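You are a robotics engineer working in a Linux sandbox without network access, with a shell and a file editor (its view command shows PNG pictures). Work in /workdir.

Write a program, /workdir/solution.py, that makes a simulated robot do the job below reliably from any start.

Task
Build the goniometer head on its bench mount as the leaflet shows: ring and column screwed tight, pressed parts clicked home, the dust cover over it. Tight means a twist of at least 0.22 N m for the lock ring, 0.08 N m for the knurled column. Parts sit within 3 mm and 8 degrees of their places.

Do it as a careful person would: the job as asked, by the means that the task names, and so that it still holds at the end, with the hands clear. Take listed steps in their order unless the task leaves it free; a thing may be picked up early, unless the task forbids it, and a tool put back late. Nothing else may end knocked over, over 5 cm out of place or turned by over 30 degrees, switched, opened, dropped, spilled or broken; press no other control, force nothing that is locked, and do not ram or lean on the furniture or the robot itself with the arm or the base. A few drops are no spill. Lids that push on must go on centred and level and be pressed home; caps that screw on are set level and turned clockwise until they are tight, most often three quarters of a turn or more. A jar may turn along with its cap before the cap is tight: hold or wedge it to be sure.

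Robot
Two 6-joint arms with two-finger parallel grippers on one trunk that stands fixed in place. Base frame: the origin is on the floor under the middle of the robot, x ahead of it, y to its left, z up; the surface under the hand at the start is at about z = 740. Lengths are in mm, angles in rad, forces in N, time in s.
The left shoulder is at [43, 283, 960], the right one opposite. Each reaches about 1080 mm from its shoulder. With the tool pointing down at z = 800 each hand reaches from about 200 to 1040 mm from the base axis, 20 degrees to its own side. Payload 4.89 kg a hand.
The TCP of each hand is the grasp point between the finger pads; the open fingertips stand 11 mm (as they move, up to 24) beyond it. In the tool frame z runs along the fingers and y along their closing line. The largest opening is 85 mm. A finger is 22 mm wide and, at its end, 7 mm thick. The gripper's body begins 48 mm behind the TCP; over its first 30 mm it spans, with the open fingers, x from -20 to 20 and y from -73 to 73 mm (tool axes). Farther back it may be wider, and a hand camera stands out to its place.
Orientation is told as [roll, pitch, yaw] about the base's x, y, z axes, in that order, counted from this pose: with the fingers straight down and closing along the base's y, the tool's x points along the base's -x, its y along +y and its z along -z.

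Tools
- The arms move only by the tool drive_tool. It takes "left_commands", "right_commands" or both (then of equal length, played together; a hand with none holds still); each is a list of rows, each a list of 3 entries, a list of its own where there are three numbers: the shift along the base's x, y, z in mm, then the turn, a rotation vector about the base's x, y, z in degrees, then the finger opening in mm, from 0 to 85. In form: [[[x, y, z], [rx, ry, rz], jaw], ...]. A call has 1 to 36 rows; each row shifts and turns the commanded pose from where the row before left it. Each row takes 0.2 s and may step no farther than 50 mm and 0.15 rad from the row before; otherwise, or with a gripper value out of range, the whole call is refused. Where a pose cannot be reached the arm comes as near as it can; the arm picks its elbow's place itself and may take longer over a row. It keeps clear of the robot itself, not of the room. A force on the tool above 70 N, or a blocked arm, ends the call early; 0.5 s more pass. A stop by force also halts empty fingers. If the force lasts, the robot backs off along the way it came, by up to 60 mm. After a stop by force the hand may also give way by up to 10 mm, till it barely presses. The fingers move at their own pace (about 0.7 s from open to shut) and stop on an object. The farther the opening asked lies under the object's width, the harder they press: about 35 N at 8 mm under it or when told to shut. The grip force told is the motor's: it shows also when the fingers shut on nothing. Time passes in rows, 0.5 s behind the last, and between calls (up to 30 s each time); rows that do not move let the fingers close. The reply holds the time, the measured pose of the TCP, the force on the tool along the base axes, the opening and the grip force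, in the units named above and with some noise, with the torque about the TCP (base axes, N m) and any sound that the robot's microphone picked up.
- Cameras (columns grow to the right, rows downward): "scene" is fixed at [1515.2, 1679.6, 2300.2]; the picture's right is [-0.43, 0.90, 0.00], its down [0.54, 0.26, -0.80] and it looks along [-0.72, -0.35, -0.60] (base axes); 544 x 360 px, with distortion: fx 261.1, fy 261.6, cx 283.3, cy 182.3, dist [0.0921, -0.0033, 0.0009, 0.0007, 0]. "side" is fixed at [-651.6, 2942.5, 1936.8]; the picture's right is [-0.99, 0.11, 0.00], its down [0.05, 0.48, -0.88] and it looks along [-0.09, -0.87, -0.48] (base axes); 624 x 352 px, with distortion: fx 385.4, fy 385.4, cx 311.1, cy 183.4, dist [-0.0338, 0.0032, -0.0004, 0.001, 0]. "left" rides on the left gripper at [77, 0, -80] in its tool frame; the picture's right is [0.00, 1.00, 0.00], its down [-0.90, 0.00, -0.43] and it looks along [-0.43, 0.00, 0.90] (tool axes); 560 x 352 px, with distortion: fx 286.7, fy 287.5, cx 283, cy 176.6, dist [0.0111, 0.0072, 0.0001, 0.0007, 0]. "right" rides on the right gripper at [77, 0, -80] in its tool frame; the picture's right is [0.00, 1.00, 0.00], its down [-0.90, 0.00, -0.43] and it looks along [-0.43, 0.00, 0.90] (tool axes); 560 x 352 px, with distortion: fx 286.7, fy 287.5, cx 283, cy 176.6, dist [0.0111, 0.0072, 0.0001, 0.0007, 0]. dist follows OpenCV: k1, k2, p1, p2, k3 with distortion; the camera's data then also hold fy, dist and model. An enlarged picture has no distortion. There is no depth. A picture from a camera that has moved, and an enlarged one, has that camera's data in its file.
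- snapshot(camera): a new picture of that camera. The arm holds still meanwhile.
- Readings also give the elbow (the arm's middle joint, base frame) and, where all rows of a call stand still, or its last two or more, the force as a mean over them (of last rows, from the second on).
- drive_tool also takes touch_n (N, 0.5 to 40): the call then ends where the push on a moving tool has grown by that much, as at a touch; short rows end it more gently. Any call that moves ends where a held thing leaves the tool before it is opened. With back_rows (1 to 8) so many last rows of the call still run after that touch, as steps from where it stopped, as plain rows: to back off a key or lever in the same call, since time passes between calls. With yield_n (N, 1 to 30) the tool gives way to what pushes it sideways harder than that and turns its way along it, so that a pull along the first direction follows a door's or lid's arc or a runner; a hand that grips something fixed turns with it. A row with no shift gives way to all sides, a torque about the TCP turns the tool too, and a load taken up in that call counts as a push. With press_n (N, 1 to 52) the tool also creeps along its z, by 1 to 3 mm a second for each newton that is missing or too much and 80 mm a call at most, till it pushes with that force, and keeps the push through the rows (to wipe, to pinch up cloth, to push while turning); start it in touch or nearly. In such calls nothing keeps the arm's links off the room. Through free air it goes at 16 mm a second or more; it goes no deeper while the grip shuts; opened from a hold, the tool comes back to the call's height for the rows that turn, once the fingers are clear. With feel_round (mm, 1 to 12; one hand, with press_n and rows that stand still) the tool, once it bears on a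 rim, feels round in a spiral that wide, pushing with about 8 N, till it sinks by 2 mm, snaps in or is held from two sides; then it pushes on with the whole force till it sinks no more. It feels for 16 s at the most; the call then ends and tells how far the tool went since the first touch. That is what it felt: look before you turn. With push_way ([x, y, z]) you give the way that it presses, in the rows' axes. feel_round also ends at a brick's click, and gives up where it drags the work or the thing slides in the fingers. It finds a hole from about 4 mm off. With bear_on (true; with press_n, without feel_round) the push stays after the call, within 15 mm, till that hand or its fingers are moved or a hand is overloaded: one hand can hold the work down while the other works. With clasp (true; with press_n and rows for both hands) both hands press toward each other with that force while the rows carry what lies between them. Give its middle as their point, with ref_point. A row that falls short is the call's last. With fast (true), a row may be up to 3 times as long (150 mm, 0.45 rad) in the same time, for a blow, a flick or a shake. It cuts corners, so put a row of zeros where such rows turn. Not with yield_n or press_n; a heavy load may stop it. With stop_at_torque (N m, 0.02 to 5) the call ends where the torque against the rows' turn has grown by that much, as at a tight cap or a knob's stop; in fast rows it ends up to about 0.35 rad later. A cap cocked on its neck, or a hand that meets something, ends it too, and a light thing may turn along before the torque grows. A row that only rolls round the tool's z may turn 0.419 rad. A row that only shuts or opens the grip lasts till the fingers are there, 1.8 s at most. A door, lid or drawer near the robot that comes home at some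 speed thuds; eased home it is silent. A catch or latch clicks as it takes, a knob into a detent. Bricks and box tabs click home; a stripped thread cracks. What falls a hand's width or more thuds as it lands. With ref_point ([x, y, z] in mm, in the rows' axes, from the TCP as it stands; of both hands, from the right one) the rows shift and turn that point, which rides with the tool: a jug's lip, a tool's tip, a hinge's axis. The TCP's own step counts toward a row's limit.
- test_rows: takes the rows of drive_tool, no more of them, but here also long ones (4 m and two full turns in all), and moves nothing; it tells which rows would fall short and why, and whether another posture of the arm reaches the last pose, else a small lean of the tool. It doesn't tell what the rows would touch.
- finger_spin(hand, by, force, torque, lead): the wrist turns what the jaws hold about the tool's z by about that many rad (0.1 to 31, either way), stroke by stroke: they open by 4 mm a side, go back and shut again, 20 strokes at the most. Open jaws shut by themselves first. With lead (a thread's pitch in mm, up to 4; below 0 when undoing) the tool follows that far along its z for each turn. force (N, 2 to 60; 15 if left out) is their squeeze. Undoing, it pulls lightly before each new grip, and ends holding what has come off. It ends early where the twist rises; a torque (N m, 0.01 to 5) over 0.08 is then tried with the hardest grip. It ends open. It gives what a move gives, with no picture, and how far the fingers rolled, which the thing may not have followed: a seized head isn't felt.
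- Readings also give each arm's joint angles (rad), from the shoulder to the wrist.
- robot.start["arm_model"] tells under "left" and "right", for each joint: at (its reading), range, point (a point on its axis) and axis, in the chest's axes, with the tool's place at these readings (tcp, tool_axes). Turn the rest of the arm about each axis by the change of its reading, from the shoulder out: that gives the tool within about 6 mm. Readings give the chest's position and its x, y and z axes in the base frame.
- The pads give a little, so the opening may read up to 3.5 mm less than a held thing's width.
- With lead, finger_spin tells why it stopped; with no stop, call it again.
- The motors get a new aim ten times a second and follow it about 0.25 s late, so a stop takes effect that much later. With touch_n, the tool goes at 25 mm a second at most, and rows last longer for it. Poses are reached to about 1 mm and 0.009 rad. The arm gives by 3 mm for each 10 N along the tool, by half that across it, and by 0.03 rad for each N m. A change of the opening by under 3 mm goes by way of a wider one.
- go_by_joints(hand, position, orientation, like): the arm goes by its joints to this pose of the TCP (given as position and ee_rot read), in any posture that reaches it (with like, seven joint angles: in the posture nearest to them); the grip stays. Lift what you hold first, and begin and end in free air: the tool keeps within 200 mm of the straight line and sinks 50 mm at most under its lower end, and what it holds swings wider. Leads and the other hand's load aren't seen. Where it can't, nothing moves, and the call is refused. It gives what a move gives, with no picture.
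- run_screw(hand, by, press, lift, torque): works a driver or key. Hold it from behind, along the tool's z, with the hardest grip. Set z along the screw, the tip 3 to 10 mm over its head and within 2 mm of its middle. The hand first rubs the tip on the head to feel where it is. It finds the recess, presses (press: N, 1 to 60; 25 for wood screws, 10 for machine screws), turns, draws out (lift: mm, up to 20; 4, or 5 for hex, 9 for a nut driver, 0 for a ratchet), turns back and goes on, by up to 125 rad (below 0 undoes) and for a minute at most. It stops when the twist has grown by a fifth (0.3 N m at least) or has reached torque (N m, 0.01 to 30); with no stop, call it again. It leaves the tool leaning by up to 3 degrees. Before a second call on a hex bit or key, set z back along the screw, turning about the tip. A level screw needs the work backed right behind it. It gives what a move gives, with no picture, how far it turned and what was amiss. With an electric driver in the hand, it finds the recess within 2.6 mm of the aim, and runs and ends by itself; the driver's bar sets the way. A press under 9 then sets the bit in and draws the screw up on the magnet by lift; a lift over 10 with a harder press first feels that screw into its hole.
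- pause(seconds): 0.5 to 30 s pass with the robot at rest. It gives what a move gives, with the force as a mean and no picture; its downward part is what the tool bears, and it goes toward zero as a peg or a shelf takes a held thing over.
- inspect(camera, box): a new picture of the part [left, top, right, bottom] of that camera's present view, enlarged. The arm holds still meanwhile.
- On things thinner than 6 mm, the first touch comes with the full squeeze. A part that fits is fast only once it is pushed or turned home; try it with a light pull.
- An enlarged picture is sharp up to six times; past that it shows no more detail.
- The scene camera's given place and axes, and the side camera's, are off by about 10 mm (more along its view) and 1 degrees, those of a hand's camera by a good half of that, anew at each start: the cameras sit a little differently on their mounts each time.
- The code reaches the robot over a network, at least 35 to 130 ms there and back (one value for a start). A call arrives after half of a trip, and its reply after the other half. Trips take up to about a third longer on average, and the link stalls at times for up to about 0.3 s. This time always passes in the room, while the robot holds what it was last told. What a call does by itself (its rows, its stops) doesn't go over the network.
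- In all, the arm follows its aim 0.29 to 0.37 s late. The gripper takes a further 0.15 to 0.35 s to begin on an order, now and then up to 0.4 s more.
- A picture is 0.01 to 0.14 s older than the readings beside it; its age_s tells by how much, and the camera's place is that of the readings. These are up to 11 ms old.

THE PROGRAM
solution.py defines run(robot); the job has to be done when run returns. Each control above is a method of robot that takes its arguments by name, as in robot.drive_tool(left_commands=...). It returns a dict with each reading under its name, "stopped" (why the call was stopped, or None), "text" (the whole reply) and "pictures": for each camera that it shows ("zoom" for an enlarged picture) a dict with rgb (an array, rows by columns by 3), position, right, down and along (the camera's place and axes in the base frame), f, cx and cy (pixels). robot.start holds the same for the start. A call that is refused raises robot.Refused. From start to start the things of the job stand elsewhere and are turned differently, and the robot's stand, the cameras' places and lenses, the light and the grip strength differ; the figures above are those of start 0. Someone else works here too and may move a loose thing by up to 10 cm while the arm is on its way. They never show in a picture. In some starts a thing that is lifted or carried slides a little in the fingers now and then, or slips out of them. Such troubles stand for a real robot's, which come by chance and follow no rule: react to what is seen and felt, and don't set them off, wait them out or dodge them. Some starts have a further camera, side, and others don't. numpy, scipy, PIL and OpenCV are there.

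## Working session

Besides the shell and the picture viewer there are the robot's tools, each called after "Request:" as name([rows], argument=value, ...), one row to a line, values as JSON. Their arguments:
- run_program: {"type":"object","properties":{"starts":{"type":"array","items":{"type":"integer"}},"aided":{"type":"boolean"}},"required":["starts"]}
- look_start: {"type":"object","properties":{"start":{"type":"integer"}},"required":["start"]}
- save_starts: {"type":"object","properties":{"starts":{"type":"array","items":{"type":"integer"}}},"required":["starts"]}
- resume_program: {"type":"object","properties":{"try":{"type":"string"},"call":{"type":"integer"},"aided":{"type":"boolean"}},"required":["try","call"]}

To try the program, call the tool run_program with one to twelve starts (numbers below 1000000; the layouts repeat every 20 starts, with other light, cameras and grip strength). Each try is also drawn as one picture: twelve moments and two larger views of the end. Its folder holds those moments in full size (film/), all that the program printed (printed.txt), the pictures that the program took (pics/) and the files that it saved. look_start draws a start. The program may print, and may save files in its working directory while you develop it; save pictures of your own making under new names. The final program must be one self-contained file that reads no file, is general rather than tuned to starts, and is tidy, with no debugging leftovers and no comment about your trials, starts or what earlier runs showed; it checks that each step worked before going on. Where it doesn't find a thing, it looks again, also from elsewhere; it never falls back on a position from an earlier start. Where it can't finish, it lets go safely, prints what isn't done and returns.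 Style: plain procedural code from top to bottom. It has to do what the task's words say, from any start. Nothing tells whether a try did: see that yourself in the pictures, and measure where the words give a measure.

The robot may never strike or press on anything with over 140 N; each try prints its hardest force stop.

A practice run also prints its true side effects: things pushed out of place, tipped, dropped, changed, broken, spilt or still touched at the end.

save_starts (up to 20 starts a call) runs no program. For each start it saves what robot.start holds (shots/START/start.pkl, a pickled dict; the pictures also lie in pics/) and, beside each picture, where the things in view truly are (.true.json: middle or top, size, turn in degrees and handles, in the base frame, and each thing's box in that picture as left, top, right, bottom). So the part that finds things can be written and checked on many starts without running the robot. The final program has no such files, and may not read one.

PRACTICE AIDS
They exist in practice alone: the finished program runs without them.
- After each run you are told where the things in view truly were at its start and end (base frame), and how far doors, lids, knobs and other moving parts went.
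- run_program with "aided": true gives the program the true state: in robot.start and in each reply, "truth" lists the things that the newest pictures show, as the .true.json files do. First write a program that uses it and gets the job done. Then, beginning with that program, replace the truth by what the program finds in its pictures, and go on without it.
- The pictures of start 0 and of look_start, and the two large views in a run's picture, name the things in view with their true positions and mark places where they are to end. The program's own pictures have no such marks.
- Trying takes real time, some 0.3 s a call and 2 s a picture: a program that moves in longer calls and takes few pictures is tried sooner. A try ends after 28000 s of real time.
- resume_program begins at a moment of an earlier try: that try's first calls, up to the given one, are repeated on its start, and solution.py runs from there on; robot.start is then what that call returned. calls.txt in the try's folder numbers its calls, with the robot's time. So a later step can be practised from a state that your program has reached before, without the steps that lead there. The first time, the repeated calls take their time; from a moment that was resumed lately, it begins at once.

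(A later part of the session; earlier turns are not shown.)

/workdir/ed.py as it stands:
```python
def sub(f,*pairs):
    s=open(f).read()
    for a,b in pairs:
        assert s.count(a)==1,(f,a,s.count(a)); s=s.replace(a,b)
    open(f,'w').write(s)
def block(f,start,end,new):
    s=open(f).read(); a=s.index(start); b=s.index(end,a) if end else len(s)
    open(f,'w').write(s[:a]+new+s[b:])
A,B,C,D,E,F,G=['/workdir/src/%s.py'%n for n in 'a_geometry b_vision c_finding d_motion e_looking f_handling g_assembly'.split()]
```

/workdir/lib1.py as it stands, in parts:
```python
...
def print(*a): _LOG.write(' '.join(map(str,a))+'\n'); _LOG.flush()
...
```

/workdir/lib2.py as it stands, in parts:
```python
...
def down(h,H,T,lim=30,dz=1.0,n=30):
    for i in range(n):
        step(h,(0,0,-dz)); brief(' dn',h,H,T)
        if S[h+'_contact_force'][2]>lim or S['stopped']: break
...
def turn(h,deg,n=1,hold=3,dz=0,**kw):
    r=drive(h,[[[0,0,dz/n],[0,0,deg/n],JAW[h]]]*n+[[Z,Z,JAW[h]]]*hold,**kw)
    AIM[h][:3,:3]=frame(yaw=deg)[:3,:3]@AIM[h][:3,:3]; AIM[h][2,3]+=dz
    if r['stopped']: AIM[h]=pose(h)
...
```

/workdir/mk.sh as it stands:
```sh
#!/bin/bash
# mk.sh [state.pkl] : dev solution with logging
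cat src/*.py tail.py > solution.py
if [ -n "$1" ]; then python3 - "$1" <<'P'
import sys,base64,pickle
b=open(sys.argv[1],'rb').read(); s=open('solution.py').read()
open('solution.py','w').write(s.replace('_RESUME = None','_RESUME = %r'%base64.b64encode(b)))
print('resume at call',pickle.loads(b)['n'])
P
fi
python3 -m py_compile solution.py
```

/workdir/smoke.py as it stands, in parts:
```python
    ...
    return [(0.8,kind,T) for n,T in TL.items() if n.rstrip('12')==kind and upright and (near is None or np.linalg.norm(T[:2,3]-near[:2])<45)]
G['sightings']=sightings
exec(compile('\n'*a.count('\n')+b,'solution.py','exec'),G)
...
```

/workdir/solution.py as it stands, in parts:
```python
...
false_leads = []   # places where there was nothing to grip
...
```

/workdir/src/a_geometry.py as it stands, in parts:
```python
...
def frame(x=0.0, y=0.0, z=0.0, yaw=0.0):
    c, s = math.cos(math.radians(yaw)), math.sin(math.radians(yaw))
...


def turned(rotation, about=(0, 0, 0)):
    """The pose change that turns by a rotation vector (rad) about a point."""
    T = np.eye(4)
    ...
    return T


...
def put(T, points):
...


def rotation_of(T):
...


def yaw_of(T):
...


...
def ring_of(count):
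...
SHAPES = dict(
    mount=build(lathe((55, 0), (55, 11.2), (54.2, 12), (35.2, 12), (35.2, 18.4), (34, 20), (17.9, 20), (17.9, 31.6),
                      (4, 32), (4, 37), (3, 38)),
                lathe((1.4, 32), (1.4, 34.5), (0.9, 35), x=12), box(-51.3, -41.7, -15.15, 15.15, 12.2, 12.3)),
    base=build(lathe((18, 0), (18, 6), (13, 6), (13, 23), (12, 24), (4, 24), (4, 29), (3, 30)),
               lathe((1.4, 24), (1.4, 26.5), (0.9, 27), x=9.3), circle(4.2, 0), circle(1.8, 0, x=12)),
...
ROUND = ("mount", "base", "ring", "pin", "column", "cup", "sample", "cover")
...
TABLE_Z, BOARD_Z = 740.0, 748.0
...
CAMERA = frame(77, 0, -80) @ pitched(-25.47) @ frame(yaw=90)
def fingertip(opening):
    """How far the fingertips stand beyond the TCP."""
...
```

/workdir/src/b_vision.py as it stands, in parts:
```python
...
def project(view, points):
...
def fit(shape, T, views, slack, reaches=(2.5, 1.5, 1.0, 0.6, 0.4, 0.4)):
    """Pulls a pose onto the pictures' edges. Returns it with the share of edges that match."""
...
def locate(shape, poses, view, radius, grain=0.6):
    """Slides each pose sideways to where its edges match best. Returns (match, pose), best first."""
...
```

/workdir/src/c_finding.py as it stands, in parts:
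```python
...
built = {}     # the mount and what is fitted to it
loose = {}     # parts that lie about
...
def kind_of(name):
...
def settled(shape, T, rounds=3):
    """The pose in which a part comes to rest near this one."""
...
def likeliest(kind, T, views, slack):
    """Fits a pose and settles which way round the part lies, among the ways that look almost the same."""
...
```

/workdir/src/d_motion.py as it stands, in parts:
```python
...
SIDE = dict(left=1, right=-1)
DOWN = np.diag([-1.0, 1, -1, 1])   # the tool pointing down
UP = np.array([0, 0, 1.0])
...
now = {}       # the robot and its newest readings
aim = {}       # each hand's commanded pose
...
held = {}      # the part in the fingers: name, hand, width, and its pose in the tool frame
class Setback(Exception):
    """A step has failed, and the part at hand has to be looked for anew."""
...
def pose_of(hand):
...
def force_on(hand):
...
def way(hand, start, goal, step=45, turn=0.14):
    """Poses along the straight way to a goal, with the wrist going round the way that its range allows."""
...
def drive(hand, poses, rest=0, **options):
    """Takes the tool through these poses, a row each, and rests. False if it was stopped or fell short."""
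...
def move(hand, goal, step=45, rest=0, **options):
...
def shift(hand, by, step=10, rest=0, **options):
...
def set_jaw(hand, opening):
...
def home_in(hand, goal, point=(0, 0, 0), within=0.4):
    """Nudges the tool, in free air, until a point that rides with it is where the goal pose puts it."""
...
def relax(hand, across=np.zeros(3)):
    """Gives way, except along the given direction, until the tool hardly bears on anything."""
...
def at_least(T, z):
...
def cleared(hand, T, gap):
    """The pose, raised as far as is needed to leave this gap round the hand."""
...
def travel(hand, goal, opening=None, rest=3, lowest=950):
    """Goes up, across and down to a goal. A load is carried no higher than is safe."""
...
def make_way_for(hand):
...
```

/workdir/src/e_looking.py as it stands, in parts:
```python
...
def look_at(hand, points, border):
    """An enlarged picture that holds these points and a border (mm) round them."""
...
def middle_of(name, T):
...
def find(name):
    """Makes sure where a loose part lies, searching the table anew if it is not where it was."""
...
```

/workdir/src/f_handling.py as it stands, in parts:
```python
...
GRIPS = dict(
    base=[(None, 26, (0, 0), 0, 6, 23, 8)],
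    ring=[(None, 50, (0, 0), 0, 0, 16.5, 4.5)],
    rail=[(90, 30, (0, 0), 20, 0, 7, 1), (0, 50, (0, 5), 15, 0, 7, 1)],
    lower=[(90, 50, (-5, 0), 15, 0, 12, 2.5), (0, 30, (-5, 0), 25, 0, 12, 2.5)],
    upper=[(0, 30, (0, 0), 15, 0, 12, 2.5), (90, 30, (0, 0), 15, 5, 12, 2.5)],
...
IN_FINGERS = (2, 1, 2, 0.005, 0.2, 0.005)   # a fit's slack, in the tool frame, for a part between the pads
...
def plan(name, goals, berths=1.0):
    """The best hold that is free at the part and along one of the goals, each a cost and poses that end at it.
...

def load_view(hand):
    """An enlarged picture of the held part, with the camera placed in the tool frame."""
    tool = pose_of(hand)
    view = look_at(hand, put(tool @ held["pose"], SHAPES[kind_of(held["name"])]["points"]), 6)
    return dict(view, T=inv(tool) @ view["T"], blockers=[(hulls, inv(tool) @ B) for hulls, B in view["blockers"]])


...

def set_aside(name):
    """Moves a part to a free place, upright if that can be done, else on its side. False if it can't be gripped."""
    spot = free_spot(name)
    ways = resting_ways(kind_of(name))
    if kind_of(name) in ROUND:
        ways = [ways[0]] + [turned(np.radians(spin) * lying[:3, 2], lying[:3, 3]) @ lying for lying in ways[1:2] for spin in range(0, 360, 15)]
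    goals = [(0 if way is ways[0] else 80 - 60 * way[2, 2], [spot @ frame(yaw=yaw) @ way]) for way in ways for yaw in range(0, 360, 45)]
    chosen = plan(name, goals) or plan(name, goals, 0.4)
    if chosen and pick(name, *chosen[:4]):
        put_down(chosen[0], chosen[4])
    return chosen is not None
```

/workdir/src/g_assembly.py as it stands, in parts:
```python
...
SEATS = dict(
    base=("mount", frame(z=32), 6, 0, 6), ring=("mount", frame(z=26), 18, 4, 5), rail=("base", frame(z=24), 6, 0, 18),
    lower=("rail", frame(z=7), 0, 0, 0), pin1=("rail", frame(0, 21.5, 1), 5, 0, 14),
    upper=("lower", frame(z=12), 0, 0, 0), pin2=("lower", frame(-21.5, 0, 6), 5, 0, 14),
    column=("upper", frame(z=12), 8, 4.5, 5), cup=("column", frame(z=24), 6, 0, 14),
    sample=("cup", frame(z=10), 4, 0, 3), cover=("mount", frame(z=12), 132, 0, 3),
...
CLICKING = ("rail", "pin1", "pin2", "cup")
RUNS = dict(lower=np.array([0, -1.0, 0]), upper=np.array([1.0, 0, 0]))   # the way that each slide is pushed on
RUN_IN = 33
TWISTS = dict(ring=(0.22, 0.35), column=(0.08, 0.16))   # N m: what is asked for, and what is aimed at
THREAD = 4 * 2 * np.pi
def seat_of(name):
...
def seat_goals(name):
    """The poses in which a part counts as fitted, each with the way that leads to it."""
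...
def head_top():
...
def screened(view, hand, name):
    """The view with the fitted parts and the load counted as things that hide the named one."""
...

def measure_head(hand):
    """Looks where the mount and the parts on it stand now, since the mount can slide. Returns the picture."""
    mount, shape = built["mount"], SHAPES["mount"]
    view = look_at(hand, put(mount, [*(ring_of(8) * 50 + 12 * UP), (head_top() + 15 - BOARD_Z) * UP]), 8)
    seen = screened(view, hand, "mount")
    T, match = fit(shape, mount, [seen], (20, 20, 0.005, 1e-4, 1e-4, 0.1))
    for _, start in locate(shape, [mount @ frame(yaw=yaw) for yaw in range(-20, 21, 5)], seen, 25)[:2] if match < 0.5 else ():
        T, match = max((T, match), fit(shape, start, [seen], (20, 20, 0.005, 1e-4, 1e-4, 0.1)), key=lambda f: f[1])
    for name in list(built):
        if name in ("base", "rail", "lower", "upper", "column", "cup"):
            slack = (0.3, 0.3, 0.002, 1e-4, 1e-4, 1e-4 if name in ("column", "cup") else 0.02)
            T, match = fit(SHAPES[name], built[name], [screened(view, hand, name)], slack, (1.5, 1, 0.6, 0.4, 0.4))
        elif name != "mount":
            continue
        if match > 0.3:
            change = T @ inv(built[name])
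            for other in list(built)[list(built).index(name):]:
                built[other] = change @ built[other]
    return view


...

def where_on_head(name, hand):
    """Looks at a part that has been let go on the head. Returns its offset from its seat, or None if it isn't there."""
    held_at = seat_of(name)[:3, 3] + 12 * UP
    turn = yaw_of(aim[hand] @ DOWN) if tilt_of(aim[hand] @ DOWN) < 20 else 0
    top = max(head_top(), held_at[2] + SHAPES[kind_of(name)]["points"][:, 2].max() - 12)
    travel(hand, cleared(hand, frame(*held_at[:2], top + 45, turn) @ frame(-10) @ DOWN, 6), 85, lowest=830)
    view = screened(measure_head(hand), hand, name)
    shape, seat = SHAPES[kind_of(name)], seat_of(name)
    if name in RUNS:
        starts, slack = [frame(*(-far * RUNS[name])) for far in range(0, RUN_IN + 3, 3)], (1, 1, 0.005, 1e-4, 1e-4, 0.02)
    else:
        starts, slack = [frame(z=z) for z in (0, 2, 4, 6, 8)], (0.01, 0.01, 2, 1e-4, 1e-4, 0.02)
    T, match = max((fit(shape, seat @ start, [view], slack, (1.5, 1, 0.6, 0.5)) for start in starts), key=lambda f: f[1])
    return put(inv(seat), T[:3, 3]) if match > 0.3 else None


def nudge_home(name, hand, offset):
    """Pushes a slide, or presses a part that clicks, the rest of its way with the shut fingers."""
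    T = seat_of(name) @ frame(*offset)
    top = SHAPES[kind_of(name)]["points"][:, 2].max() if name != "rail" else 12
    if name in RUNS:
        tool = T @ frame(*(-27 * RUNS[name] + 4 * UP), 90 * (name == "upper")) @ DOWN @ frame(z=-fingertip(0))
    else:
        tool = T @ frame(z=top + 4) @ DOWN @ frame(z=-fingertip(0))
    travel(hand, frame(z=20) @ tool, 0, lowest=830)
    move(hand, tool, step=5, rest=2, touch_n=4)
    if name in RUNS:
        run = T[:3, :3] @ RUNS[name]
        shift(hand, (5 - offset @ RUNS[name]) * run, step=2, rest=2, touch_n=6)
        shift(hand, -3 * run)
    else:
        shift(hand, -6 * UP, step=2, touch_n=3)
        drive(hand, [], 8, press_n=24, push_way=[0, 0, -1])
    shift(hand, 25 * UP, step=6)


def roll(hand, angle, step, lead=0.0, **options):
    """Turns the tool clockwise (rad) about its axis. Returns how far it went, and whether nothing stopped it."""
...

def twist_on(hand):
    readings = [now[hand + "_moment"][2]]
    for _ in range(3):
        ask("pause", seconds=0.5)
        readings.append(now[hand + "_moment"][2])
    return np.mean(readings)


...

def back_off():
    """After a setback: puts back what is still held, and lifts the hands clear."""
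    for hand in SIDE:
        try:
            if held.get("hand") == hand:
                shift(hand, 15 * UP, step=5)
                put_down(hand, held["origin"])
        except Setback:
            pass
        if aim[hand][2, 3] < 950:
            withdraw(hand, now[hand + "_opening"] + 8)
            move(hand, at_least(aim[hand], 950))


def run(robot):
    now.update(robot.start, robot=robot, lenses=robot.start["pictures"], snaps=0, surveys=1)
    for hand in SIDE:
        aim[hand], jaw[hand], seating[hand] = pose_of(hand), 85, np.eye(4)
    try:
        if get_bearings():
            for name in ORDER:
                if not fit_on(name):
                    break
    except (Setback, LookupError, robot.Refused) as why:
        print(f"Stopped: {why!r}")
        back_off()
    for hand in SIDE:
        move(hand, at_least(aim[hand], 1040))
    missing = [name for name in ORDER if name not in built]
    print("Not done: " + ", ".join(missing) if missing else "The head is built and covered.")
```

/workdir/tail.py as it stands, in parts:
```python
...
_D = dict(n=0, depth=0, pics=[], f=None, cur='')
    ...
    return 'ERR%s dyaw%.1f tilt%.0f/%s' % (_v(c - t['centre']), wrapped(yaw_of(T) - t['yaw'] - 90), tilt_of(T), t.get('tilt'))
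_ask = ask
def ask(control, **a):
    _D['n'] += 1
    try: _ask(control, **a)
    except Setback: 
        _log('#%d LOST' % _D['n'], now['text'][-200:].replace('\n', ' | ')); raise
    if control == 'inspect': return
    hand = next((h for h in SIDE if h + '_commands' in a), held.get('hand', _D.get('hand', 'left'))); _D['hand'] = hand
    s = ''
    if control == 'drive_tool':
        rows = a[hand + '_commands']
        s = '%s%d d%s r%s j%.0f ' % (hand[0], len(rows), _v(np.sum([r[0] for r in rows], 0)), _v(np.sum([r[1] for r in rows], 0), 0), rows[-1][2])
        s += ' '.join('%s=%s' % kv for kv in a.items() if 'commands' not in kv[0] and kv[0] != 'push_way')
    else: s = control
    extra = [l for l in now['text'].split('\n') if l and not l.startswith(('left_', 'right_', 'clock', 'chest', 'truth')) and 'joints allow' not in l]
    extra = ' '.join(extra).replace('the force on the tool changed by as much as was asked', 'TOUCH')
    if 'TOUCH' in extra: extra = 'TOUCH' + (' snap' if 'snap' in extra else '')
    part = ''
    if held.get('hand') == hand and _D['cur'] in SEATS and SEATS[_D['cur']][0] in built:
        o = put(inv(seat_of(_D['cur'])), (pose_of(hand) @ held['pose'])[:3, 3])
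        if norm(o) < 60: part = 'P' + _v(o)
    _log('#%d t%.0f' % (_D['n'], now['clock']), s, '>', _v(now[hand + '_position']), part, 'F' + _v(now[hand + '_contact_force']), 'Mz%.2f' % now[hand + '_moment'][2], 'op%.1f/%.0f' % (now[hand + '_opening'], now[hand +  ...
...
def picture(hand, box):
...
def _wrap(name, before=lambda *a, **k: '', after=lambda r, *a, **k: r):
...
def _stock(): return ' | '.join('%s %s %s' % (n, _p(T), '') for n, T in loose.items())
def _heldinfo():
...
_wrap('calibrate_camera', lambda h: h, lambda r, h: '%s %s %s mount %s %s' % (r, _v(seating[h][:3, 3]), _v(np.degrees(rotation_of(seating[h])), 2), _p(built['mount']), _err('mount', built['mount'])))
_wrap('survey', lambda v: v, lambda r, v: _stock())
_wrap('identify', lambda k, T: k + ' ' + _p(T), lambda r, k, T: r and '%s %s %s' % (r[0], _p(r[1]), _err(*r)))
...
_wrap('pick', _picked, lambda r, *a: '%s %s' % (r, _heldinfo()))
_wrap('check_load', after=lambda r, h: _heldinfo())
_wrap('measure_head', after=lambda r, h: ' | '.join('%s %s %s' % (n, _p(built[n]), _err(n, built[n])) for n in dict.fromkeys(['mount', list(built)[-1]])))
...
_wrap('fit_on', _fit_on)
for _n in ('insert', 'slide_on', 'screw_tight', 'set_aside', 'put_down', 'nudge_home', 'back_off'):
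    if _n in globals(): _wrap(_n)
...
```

```bash
cd /workdir; cat > e2.py <<'EOF'
exec(open('ed.py').read())
sub(F,
('(0, 50, (0, 5), 15, 0, 7, 1)]','(0, 49.7, (0, 4.25), 15, 0, 7, 1)]'),
('lower=[(90, 50, (-5, 0), 15, 0, 12, 2.5), (0, 30, (-5, 0), 25, 0, 12, 2.5)]','lower=[(90, 49.7, (-4.25, 0), 15, 0, 12, 2.5), (0, 30, (-4.25, 0), 24, 0, 12, 2.5)]'))
block(F,'def load_view(hand):','def set_aside(name):','''def in_tool_frame(view, hand):
    back = inv(pose_of(hand))
    return dict(view, T=back @ view["T"], blockers=[(hulls, back @ B) for hulls, B in view["blockers"]])


def has_slid(hand):
    """Looks whether the held part sits otherwise in the fingers than when it was picked up, and notes how far down."""
    shape, (before, at_first), down = SHAPES[kind_of(held["name"])], held["looks"], -pose_of(hand)[2, :3]
    view = in_tool_frame(look_at(hand, put(pose_of(hand) @ held["pose"], shape["points"]), 6), hand)
    middle = put(before, shape["middle"])
    slid = [frame(*(down * far)) @ turned([0, pitch, 0], middle) @ before for far in (-5, 0, 5, 10) for pitch in (-0.2, 0, 0.2)]
    tries = [fit(shape, T, [view], IN_FINGERS) for T in [before] + [T for _, T in locate(shape, slid, view, 9, 0.3)[:3]]]
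    looks, match = max(tries, key=lambda f: f[1] + 0.1 * (f is tries[0]))
    if match < 0.5 * at_first:
        return True
    if held["name"] == "cover":
        held.update(pose=looks, looks=(looks, at_first))
        return False
    pixels = [project(view, put(T, shape["points"])) for T in (before, looks)]
    if norm(pixels[1] - pixels[0], axis=1).mean() * norm(middle - view["T"][:3, 3]) / view["f"] < 0.7:
        return False
    held["pose"] = frame(*(down * (down @ (put(looks, shape["middle"]) - put(held["pose"], shape["middle"]))))) @ held["pose"]
    return True


def withdraw(hand, opening):
    """Opens the fingers and backs off."""
    held.clear()
    set_jaw(hand, min(opening, 85))
    move(hand, aim[hand] @ frame(z=-24), step=6)


def look_again(kind, T, view, slack, radius=0):
    """Corrects the pose of a part from one picture. Returns it with its match; a round part keeps its turn."""
    seen, match = likeliest(kind, T, [view], slack)
    if radius:
        elsewhere = likeliest(kind, locate(SHAPES[kind], [T], view, radius, 0.4)[0][1], [view], slack)
        seen, match = elsewhere if elsewhere[1] > match + 0.08 else (seen, match)
    return seen @ frame(yaw=-yaw_of(inv(T) @ seen) * (kind in ROUND)), match


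def pick(name, hand, grip, width, opening):
    """Grips a part and lifts it. False, with the hand empty, if it lies another way round than it seemed."""
    kind, planned = kind_of(name), loose[name]
    shape, lean = SHAPES[kind], 0.03 if kind == "cover" else 5e-4
    make_way_for(hand)
    travel(hand, planned @ grip @ frame(z=-40), opening)
    view = look_at(hand, put(planned, shape["points"]), 10)
    T, match = look_again(kind, planned, view, (20, 20, 10 * lean, lean, lean, 1), 7)
    if match < (0.2 if kind == "cover" else 0.4):
        raise Setback("it is not where it was")
    loose[name] = T
    if norm(middle_of(name, T) - middle_of(name, planned)) > (8 if kind == "cover" else 4):
        raise Setback("it has been moved")
    if norm(rotation_of(inv(planned) @ T)) > 0.3:
        return False

    tool = T @ grip
    move(hand, tool @ frame(z=-14), step=15, rest=2)
    home_in(hand, tool @ frame(z=-14), (0, 0, 20), 0.6)
    if not move(hand, aim[hand] @ frame(z=14), step=4, rest=2, touch_n=4):
        if put(inv(tool), pose_of(hand)[:3, 3])[2] < -3:
            raise Setback("the fingers met something")
        move(hand, aim[hand] @ frame(z=-0.7), rest=2)
    set_jaw(hand, 0)
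    if not -4 < now[hand + "_opening"] - width < 2.5:
        false_leads.extend([middle_of(name, T)] * (now[hand + "_opening"] < 3))
        withdraw(hand, opening)
        raise Setback("the fingers did not close on it")

    x, _, z = put(inv(pose_of(hand)), tool[:3, 3])
    gripped = pose_of(hand) @ frame(x, 0, z) @ inv(grip)
    view = look_at(hand, put(gripped, shape["points"]), 6)
    seen, match = look_again(kind, gripped, view, (2, 2, 10 * lean, lean, lean, 0.005))
    if match > 0.3 and norm(rotation_of(inv(gripped) @ seen)) > 0.35:
        loose[name] = seen
        withdraw(hand, opening)
        return False
    pose = inv(pose_of(hand)) @ (seen if match > 0.3 else gripped)
    held.update(name=name, hand=hand, width=width, pose=pose, origin=loose.pop(name),
                looks=fit(shape, pose, [in_tool_frame(view, hand)], IN_FINGERS))
    shift(hand, 24 * UP, step=6)
    return True


def put_down(hand, goal):
    """Sets the held part down gently in this pose and lets go of it."""
    name = held["name"]
    travel(hand, frame(z=22) @ goal @ inv(held["pose"]), rest=1)
    shift(hand, -10 * UP, step=5, touch_n=5)
    shift(hand, -18 * UP, step=1.5, rest=2, touch_n=2.5)
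    relax(hand)
    loose[name] = settled(SHAPES[kind_of(name)], pose_of(hand) @ held["pose"])
    withdraw(hand, held["width"] + 7)


''')
sub(G,('frame(0, 21.5, 1)','frame(0, 21.6, 1)'),('frame(-21.5, 0, 6)','frame(-21.6, 0, 6)'),
('ring=(0.22, 0.35), column=(0.08, 0.16)','ring=(0.22, 0.33), column=(0.08, 0.14)'))
block(G,'def measure_head(hand):','def where_on_head','''def carry_along(name, change):
    """Notes that a fitted part has moved, and with it all that was fitted after it."""
    for other in list(built)[list(built).index(name):]:
        built[other] = change @ built[other]


def measure_head(hand):
    """Looks where the mount and the parts on it stand now, since the mount can slide. Returns the picture."""
    shape, slack = SHAPES["mount"], (20, 20, 0.005, 1e-4, 1e-4, 0.1)
    for wide in (False, True, False):
        mount = built["mount"]
        view = look_at(hand, put(mount, [*(ring_of(8) * 50 + 12 * UP), (head_top() + 15 - BOARD_Z) * UP]), 110 if wide else 8)
        seen = screened(view, hand, "mount")
        T, match = fit(shape, mount, [seen], slack)
        if match < 0.5:
            turns = [mount @ frame(yaw=yaw) for yaw in range(-45, 46, 5)]
            for _, start in locate(shape, turns, seen, *((110, 1.7) if wide else (25, 0.6)))[:3]:
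                T, match = max((T, match), fit(shape, start, [seen], slack), key=lambda f: f[1])
        if match > 0.3:
            carry_along("mount", T @ inv(mount))
            if not wide:
                break
    else:
        raise Setback("the mount is not to be seen")
    for name in [name for name in built if name in ("rail", "lower", "upper")]:
        T, match = fit(SHAPES[name], built[name], [screened(view, hand, name)], (0.3, 0.3, 0.002, 1e-4, 1e-4, 0.02), (1.5, 1, 0.6, 0.4))
        if match > 0.3:
            carry_along("rail", turned(rotation_of(T @ inv(built[name]))[2] * UP * (1 if name == "rail" else 0.5), built["mount"][:3, 3]))
    return view


def hover(name, hand, spin):
    """Holds a part above and behind its seat, and measures both. Returns the pose in which it is to end."""
    goal = seat_of(name) @ spin
    tool = frame(z=max(head_top() + 12 - goal[2, 3], 25)) @ goal @ inv(held["pose"])
    away = (goal[:3, 3] - (tool @ CAMERA)[:3, 3]) * [1, 1, 0]
    tool = frame(*(away / norm(away) * (15 + np.abs(SHAPES[kind_of(name)]["points"][:, :2]).max()))) @ tool
    travel(hand, cleared(hand, tool, 6))
    if has_slid(hand):
        raise Setback("it has slid in the fingers")
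    measure_head(hand)
    return seat_of(name) @ spin


def bring(hand, pose, within=0.4):
    """Takes the held part across to above a pose, then down to it, and sets its foot exactly."""
    tool = pose @ inv(held["pose"])
    move(hand, at_least(tool, aim[hand][2, 3]), step=15, rest=1)
    if move(hand, tool, step=5, rest=2, touch_n=4):
        home_in(hand, tool, held["pose"][:3, 3], within)


def short_of(hand, goal):
    """Where the held part's foot is, counted from the goal."""
    return put(pose_of(hand) @ held["pose"], (0, 0, 0)) - goal[:3, 3]


def press(hand, force, **options):
    """Pushes down, lightly at first and giving way sideways in between, until a click is heard or nothing sinks any more."""
    snaps = now["snaps"]
    for push in (min(force, 6), force, force, force):
        relax(hand, across=UP)
        height = pose_of(hand)[2, 3]
        drive(hand, [], 8, press_n=9 if options else push, push_way=[0, 0, -1], **options)
        if now["snaps"] > snaps or not options and push == force and pose_of(hand)[2, 3] > height - 0.7:
            break
        options = {}


def wiggle(hand, goal, force):
    """Turns a keyed part to and fro under a push until its key drops in."""
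    for degrees in (6, -12, 18, -24, 12):
        there = turned(np.radians(degrees) * UP, goal[:3, 3]) @ aim[hand]
        drive(hand, way(hand, aim[hand], there, 1, 0.02), press_n=force, push_way=[0, 0, -1], stop_at_torque=0.12)
        if short_of(hand, goal)[2] < 1.3:
            break


def insert(name, hand, spin):
    """Lowers a part onto its peg, thread or recess and presses it home. True once it is there."""
    _, _, entry, rest, push = SEATS[name]
    slack = 3.5 if name == "cover" else 1.3
    for _ in range(2):
        goal, snaps = hover(name, hand, spin), now["snaps"]
        if kind_of(name) == "pin":
            away = (goal[:3, 3] - built[SEATS[name][0]][:3, 3]) * [1, 1, 0]
            bring(hand, frame(*(0.9 * away / norm(away) + 15 * UP)) @ goal, 0.5)
            shift(hand, -7 * UP, step=2, touch_n=3)
        bring(hand, frame(z=entry + 3 - rest) @ goal)
        shift(hand, -(short_of(hand, goal)[2] + 1.2) * UP, step=5 if name == "cover" else 2, rest=2, touch_n=3)
        if now["snaps"] == snaps and (name in CLICKING or short_of(hand, goal)[2] > slack):
            press(hand, push)
        for remedy in ("feel", "wiggle", "feel") if name in ("base", "rail") else ("feel",):
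            if now["snaps"] > snaps or short_of(hand, goal)[2] < slack:
                break
            if remedy == "wiggle":
                wiggle(hand, goal, push)
            elif name not in ("base", "rail") or short_of(hand, goal)[2] > 4:
                press(hand, push, feel_round=2.5)
        relax(hand)
        if now["snaps"] > snaps:
            return True
        has_slid(hand)
        if short_of(hand, goal)[2] < slack + 1.2 * (name in CLICKING):
            return True
        shift(hand, (entry + 6 - rest - short_of(hand, goal)[2]) * UP, step=4)
    return False


def slide_on(name, hand, spin):
    """Sets a slide down in front of its dovetail and pushes it along to the wall. True once it is there."""
    for attempt in range(3):
        goal = hover(name, hand, spin)
        run = seat_of(name)[:3, :3] @ RUNS[name]
        start = frame(*(-RUN_IN * run)) @ goal
        bring(hand, frame(z=3) @ start)
        shift(hand, -(short_of(hand, goal)[2] + 1.5 * attempt) * UP, step=1, rest=2, touch_n=3)
        relax(hand)
        for left in (29, 26, 22, 15, 8, 3, 1.5, 0, -1, -2, -3):
            shift(hand, (-short_of(hand, goal) @ run - left) * run, step=3, rest=3)
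            if -force_on(hand) @ run > (4.5 if short_of(hand, goal) @ run > -1.3 else 7):
                break
            relax(hand, across=run)
        relax(hand)
        if short_of(hand, goal) @ run > -4:
            return True
        shift(hand, -(short_of(hand, start) @ run + 1) * run, step=3)
    return False


''')
sub(G,('''        drive(hand, [], 8, press_n=24, push_way=[0, 0, -1])
''','''        press(hand, 24)
'''))
block(G,'def twist_on(hand):','def back_off():','''def tighten(hand, name, room):
    """Turns on in small steps, by room (rad) at most. Returns how far it went, and whether the twist came up."""
    (least, wanted), twists, angle = TWISTS[name], [0, 0], 0.0
    while angle < room - 0.1 and len(twists) < 18:
        angle += roll(hand, 0.05, 0.05)[0]
        twists.append(now[hand + "_moment"][2])
        if np.mean(twists[-3:]) > wanted or len(twists) > 11 and np.mean(twists[-5:]) > 1.2 * least:
            return angle, True
        if len(twists) > 8 and np.mean(twists[-3:]) < 0.5 * least:
            break
    return angle, False


def screw_tight(name, hand, height):
    """Turns the ring or the column down its thread, stroke by stroke. True once it has taken the twist that is asked for."""
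    _, width, *_, tips = GRIPS[name][0]
    x, y, z = seat_of(name)[:3, 3] + (tips + fingertip(width)) * UP
    left, tight = THREAD if height > 2.5 else 0.0, False
    travel(hand, frame(x, y, z + 34, yaw_of(aim[hand] @ DOWN)) @ DOWN, width + 9, rest=0, lowest=830)
    while left > -THREAD and not tight:
        set_jaw(hand, width + 9)
        roll(hand, SIDE[hand] * now[hand + "_joint angles"][6] - 2.88, 0.41)
        tool = frame(x, y, z + max(left, 0) / (2 * np.pi), yaw_of(aim[hand] @ DOWN)) @ DOWN
        move(hand, tool, step=5, rest=2, touch_n=4)
        home_in(hand, tool, within=0.7)
        set_jaw(hand, 0)
        if abs(now[hand + "_opening"] - width) > 4:
            raise Setback("the fingers did not close on it")
        room = 5.7
        while room > 0.5 and not tight:
            angle, step = (min(room, left - 3), 0.41) if left > 3.5 else (room, 0.05)
            angle, free = roll(hand, angle, step, 1, stop_at_torque=0.4 * TWISTS[name][1] + 0.04)
            more, tight = (0.0, False) if free else tighten(hand, name, room - angle)
            left, room = left - angle - more, room - angle - more
    withdraw(hand, width + 9)
    return tight


def make_fast(name, hand, clicked):
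    """Checks a part that has been let go on the head, and finishes what is left: pushing, pressing or screwing."""
    fast = clicked if name in CLICKING else name not in TWISTS
    for _ in range(4):
        offset = where_on_head(name, hand)
        if offset is None:
            return False
        if fast and (-offset @ RUNS[name] < 0.9 if name in RUNS else offset[2] < (5 if name == "cover" else 2.2)):
            return True
        if name in TWISTS:
            fast = screw_tight(name, hand, offset[2])
        elif name in RUNS or name in CLICKING:
            nudge_home(name, hand, offset)
            fast = True
    return False


def gap_between(name, other):
    return norm(loose[name][:2, 3] - loose[other][:2, 3]) - min(SHAPES[kind_of(name)]["radius"], 100)


def make_room_for(name):
    """Moves a part that can't be fitted from where it lies or, if it can't be gripped at all, its nearest neighbour."""
    if not set_aside(name) and len(loose) > 1:
        neighbour = min(set(loose) - {name}, key=lambda other: gap_between(other, name))
        find(neighbour)
        set_aside(neighbour)


def fit_on(name):
    """Finds a part, carries it to the head and makes it fast there. True once that is seen to be so."""
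    hand, snaps = None, 0
    for _ in range(12):
        try:
            if hand and name not in loose and make_fast(name, hand, now["snaps"] > snaps):
                built[name] = seat_of(name)
                return True
            hand = None
            if name != "cover" and "cover" in loose and norm(loose["cover"][:2, 3] - built["mount"][:2, 3]) < 150:
                find("cover")
                set_aside("cover")
            find(name)
            for _ in range(3):
                chosen = plan(name, seat_goals(name)) or plan(name, seat_goals(name), 0.4)
                if chosen is None or pick(name, *chosen[:4]):
                    break
            if not held:
                make_room_for(name)
                continue
            hand, snaps = chosen[0], now["snaps"]
            if not (slide_on if name in RUNS else insert)(name, hand, inv(seat_of(name)) @ chosen[4]):
                raise Setback("it would not go home")
            withdraw(hand, held["width"] + 7)
        except Setback as why:
            print(f"{name}: {why}")
            back_off()
    return False


''')
sub(G,('snaps=0, surveys=1','snaps=0'))
sub('tail.py',("_wrap('survey', lambda v: v, lambda r, v: _stock())","_wrap('survey', after=lambda r: _stock())"),
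("_wrap('check_load', after=lambda r, h: _heldinfo())","_wrap('has_slid', after=lambda r, h: '%s %s' % (r, _heldinfo()))"),
("'put_down', 'nudge_home', 'back_off')","'put_down', 'nudge_home', 'back_off', 'wiggle')"),
("""    _D['n'] += 1
    try:""","""    _D['n'] += 1
    if now['clock'] > _LIMIT: raise TimeoutError('dev limit')
    try:"""),
("_ask = ask\n","_ask = ask\n_LIMIT = 1250\n"))
s=open('tail.py').read().replace("'check_load'","'has_slid', 'look_again'"); open('tail.py','w').write(s)
EOF
python3 e2.py && ./mk.sh && export OMP_NUM_THREADS=1 OPENBLAS_NUM_THREADS=1 && sed -i "s/^G\['sightings'\]=sightings/G['sightings']=sightings; G['refined']=lambda k,T,v:(0.05,T); G['keyed']=lambda T,v:T/" smoke.py && time python3 smoke.py 19; grep -E "^@fit_on|^=fit_on|END|NOREACH|WRAP" /tmp/smoke/log.txt | paste -sd' '
```

```text
The head is built and covered.
@fit_on base t39 call 50 =fit_on True cpu1 @fit_on ring t69 call 73 =fit_on True cpu1 @fit_on rail t213 call 145 =fit_on True cpu1 @fit_on lower t247 call 177 =fit_on True cpu1 @fit_on pin1 t278 call 209 =fit_on True cpu2 @fit_on upper t316 call 245 =fit_on True cpu2 @fit_on pin2 t346 call 277 =fit_on True cpu1 @fit_on column t378 call 312 =fit_on True cpu1 @fit_on cup t520 call 378 =fit_on True cpu1 @fit_on sample t549 call 410 =fit_on True cpu4 @fit_on cover t567 call 432 =fit_on True cpu1 END t588 calls 456
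real	0m18.915s
user	0m17.825s
sys	0m0.313s
```

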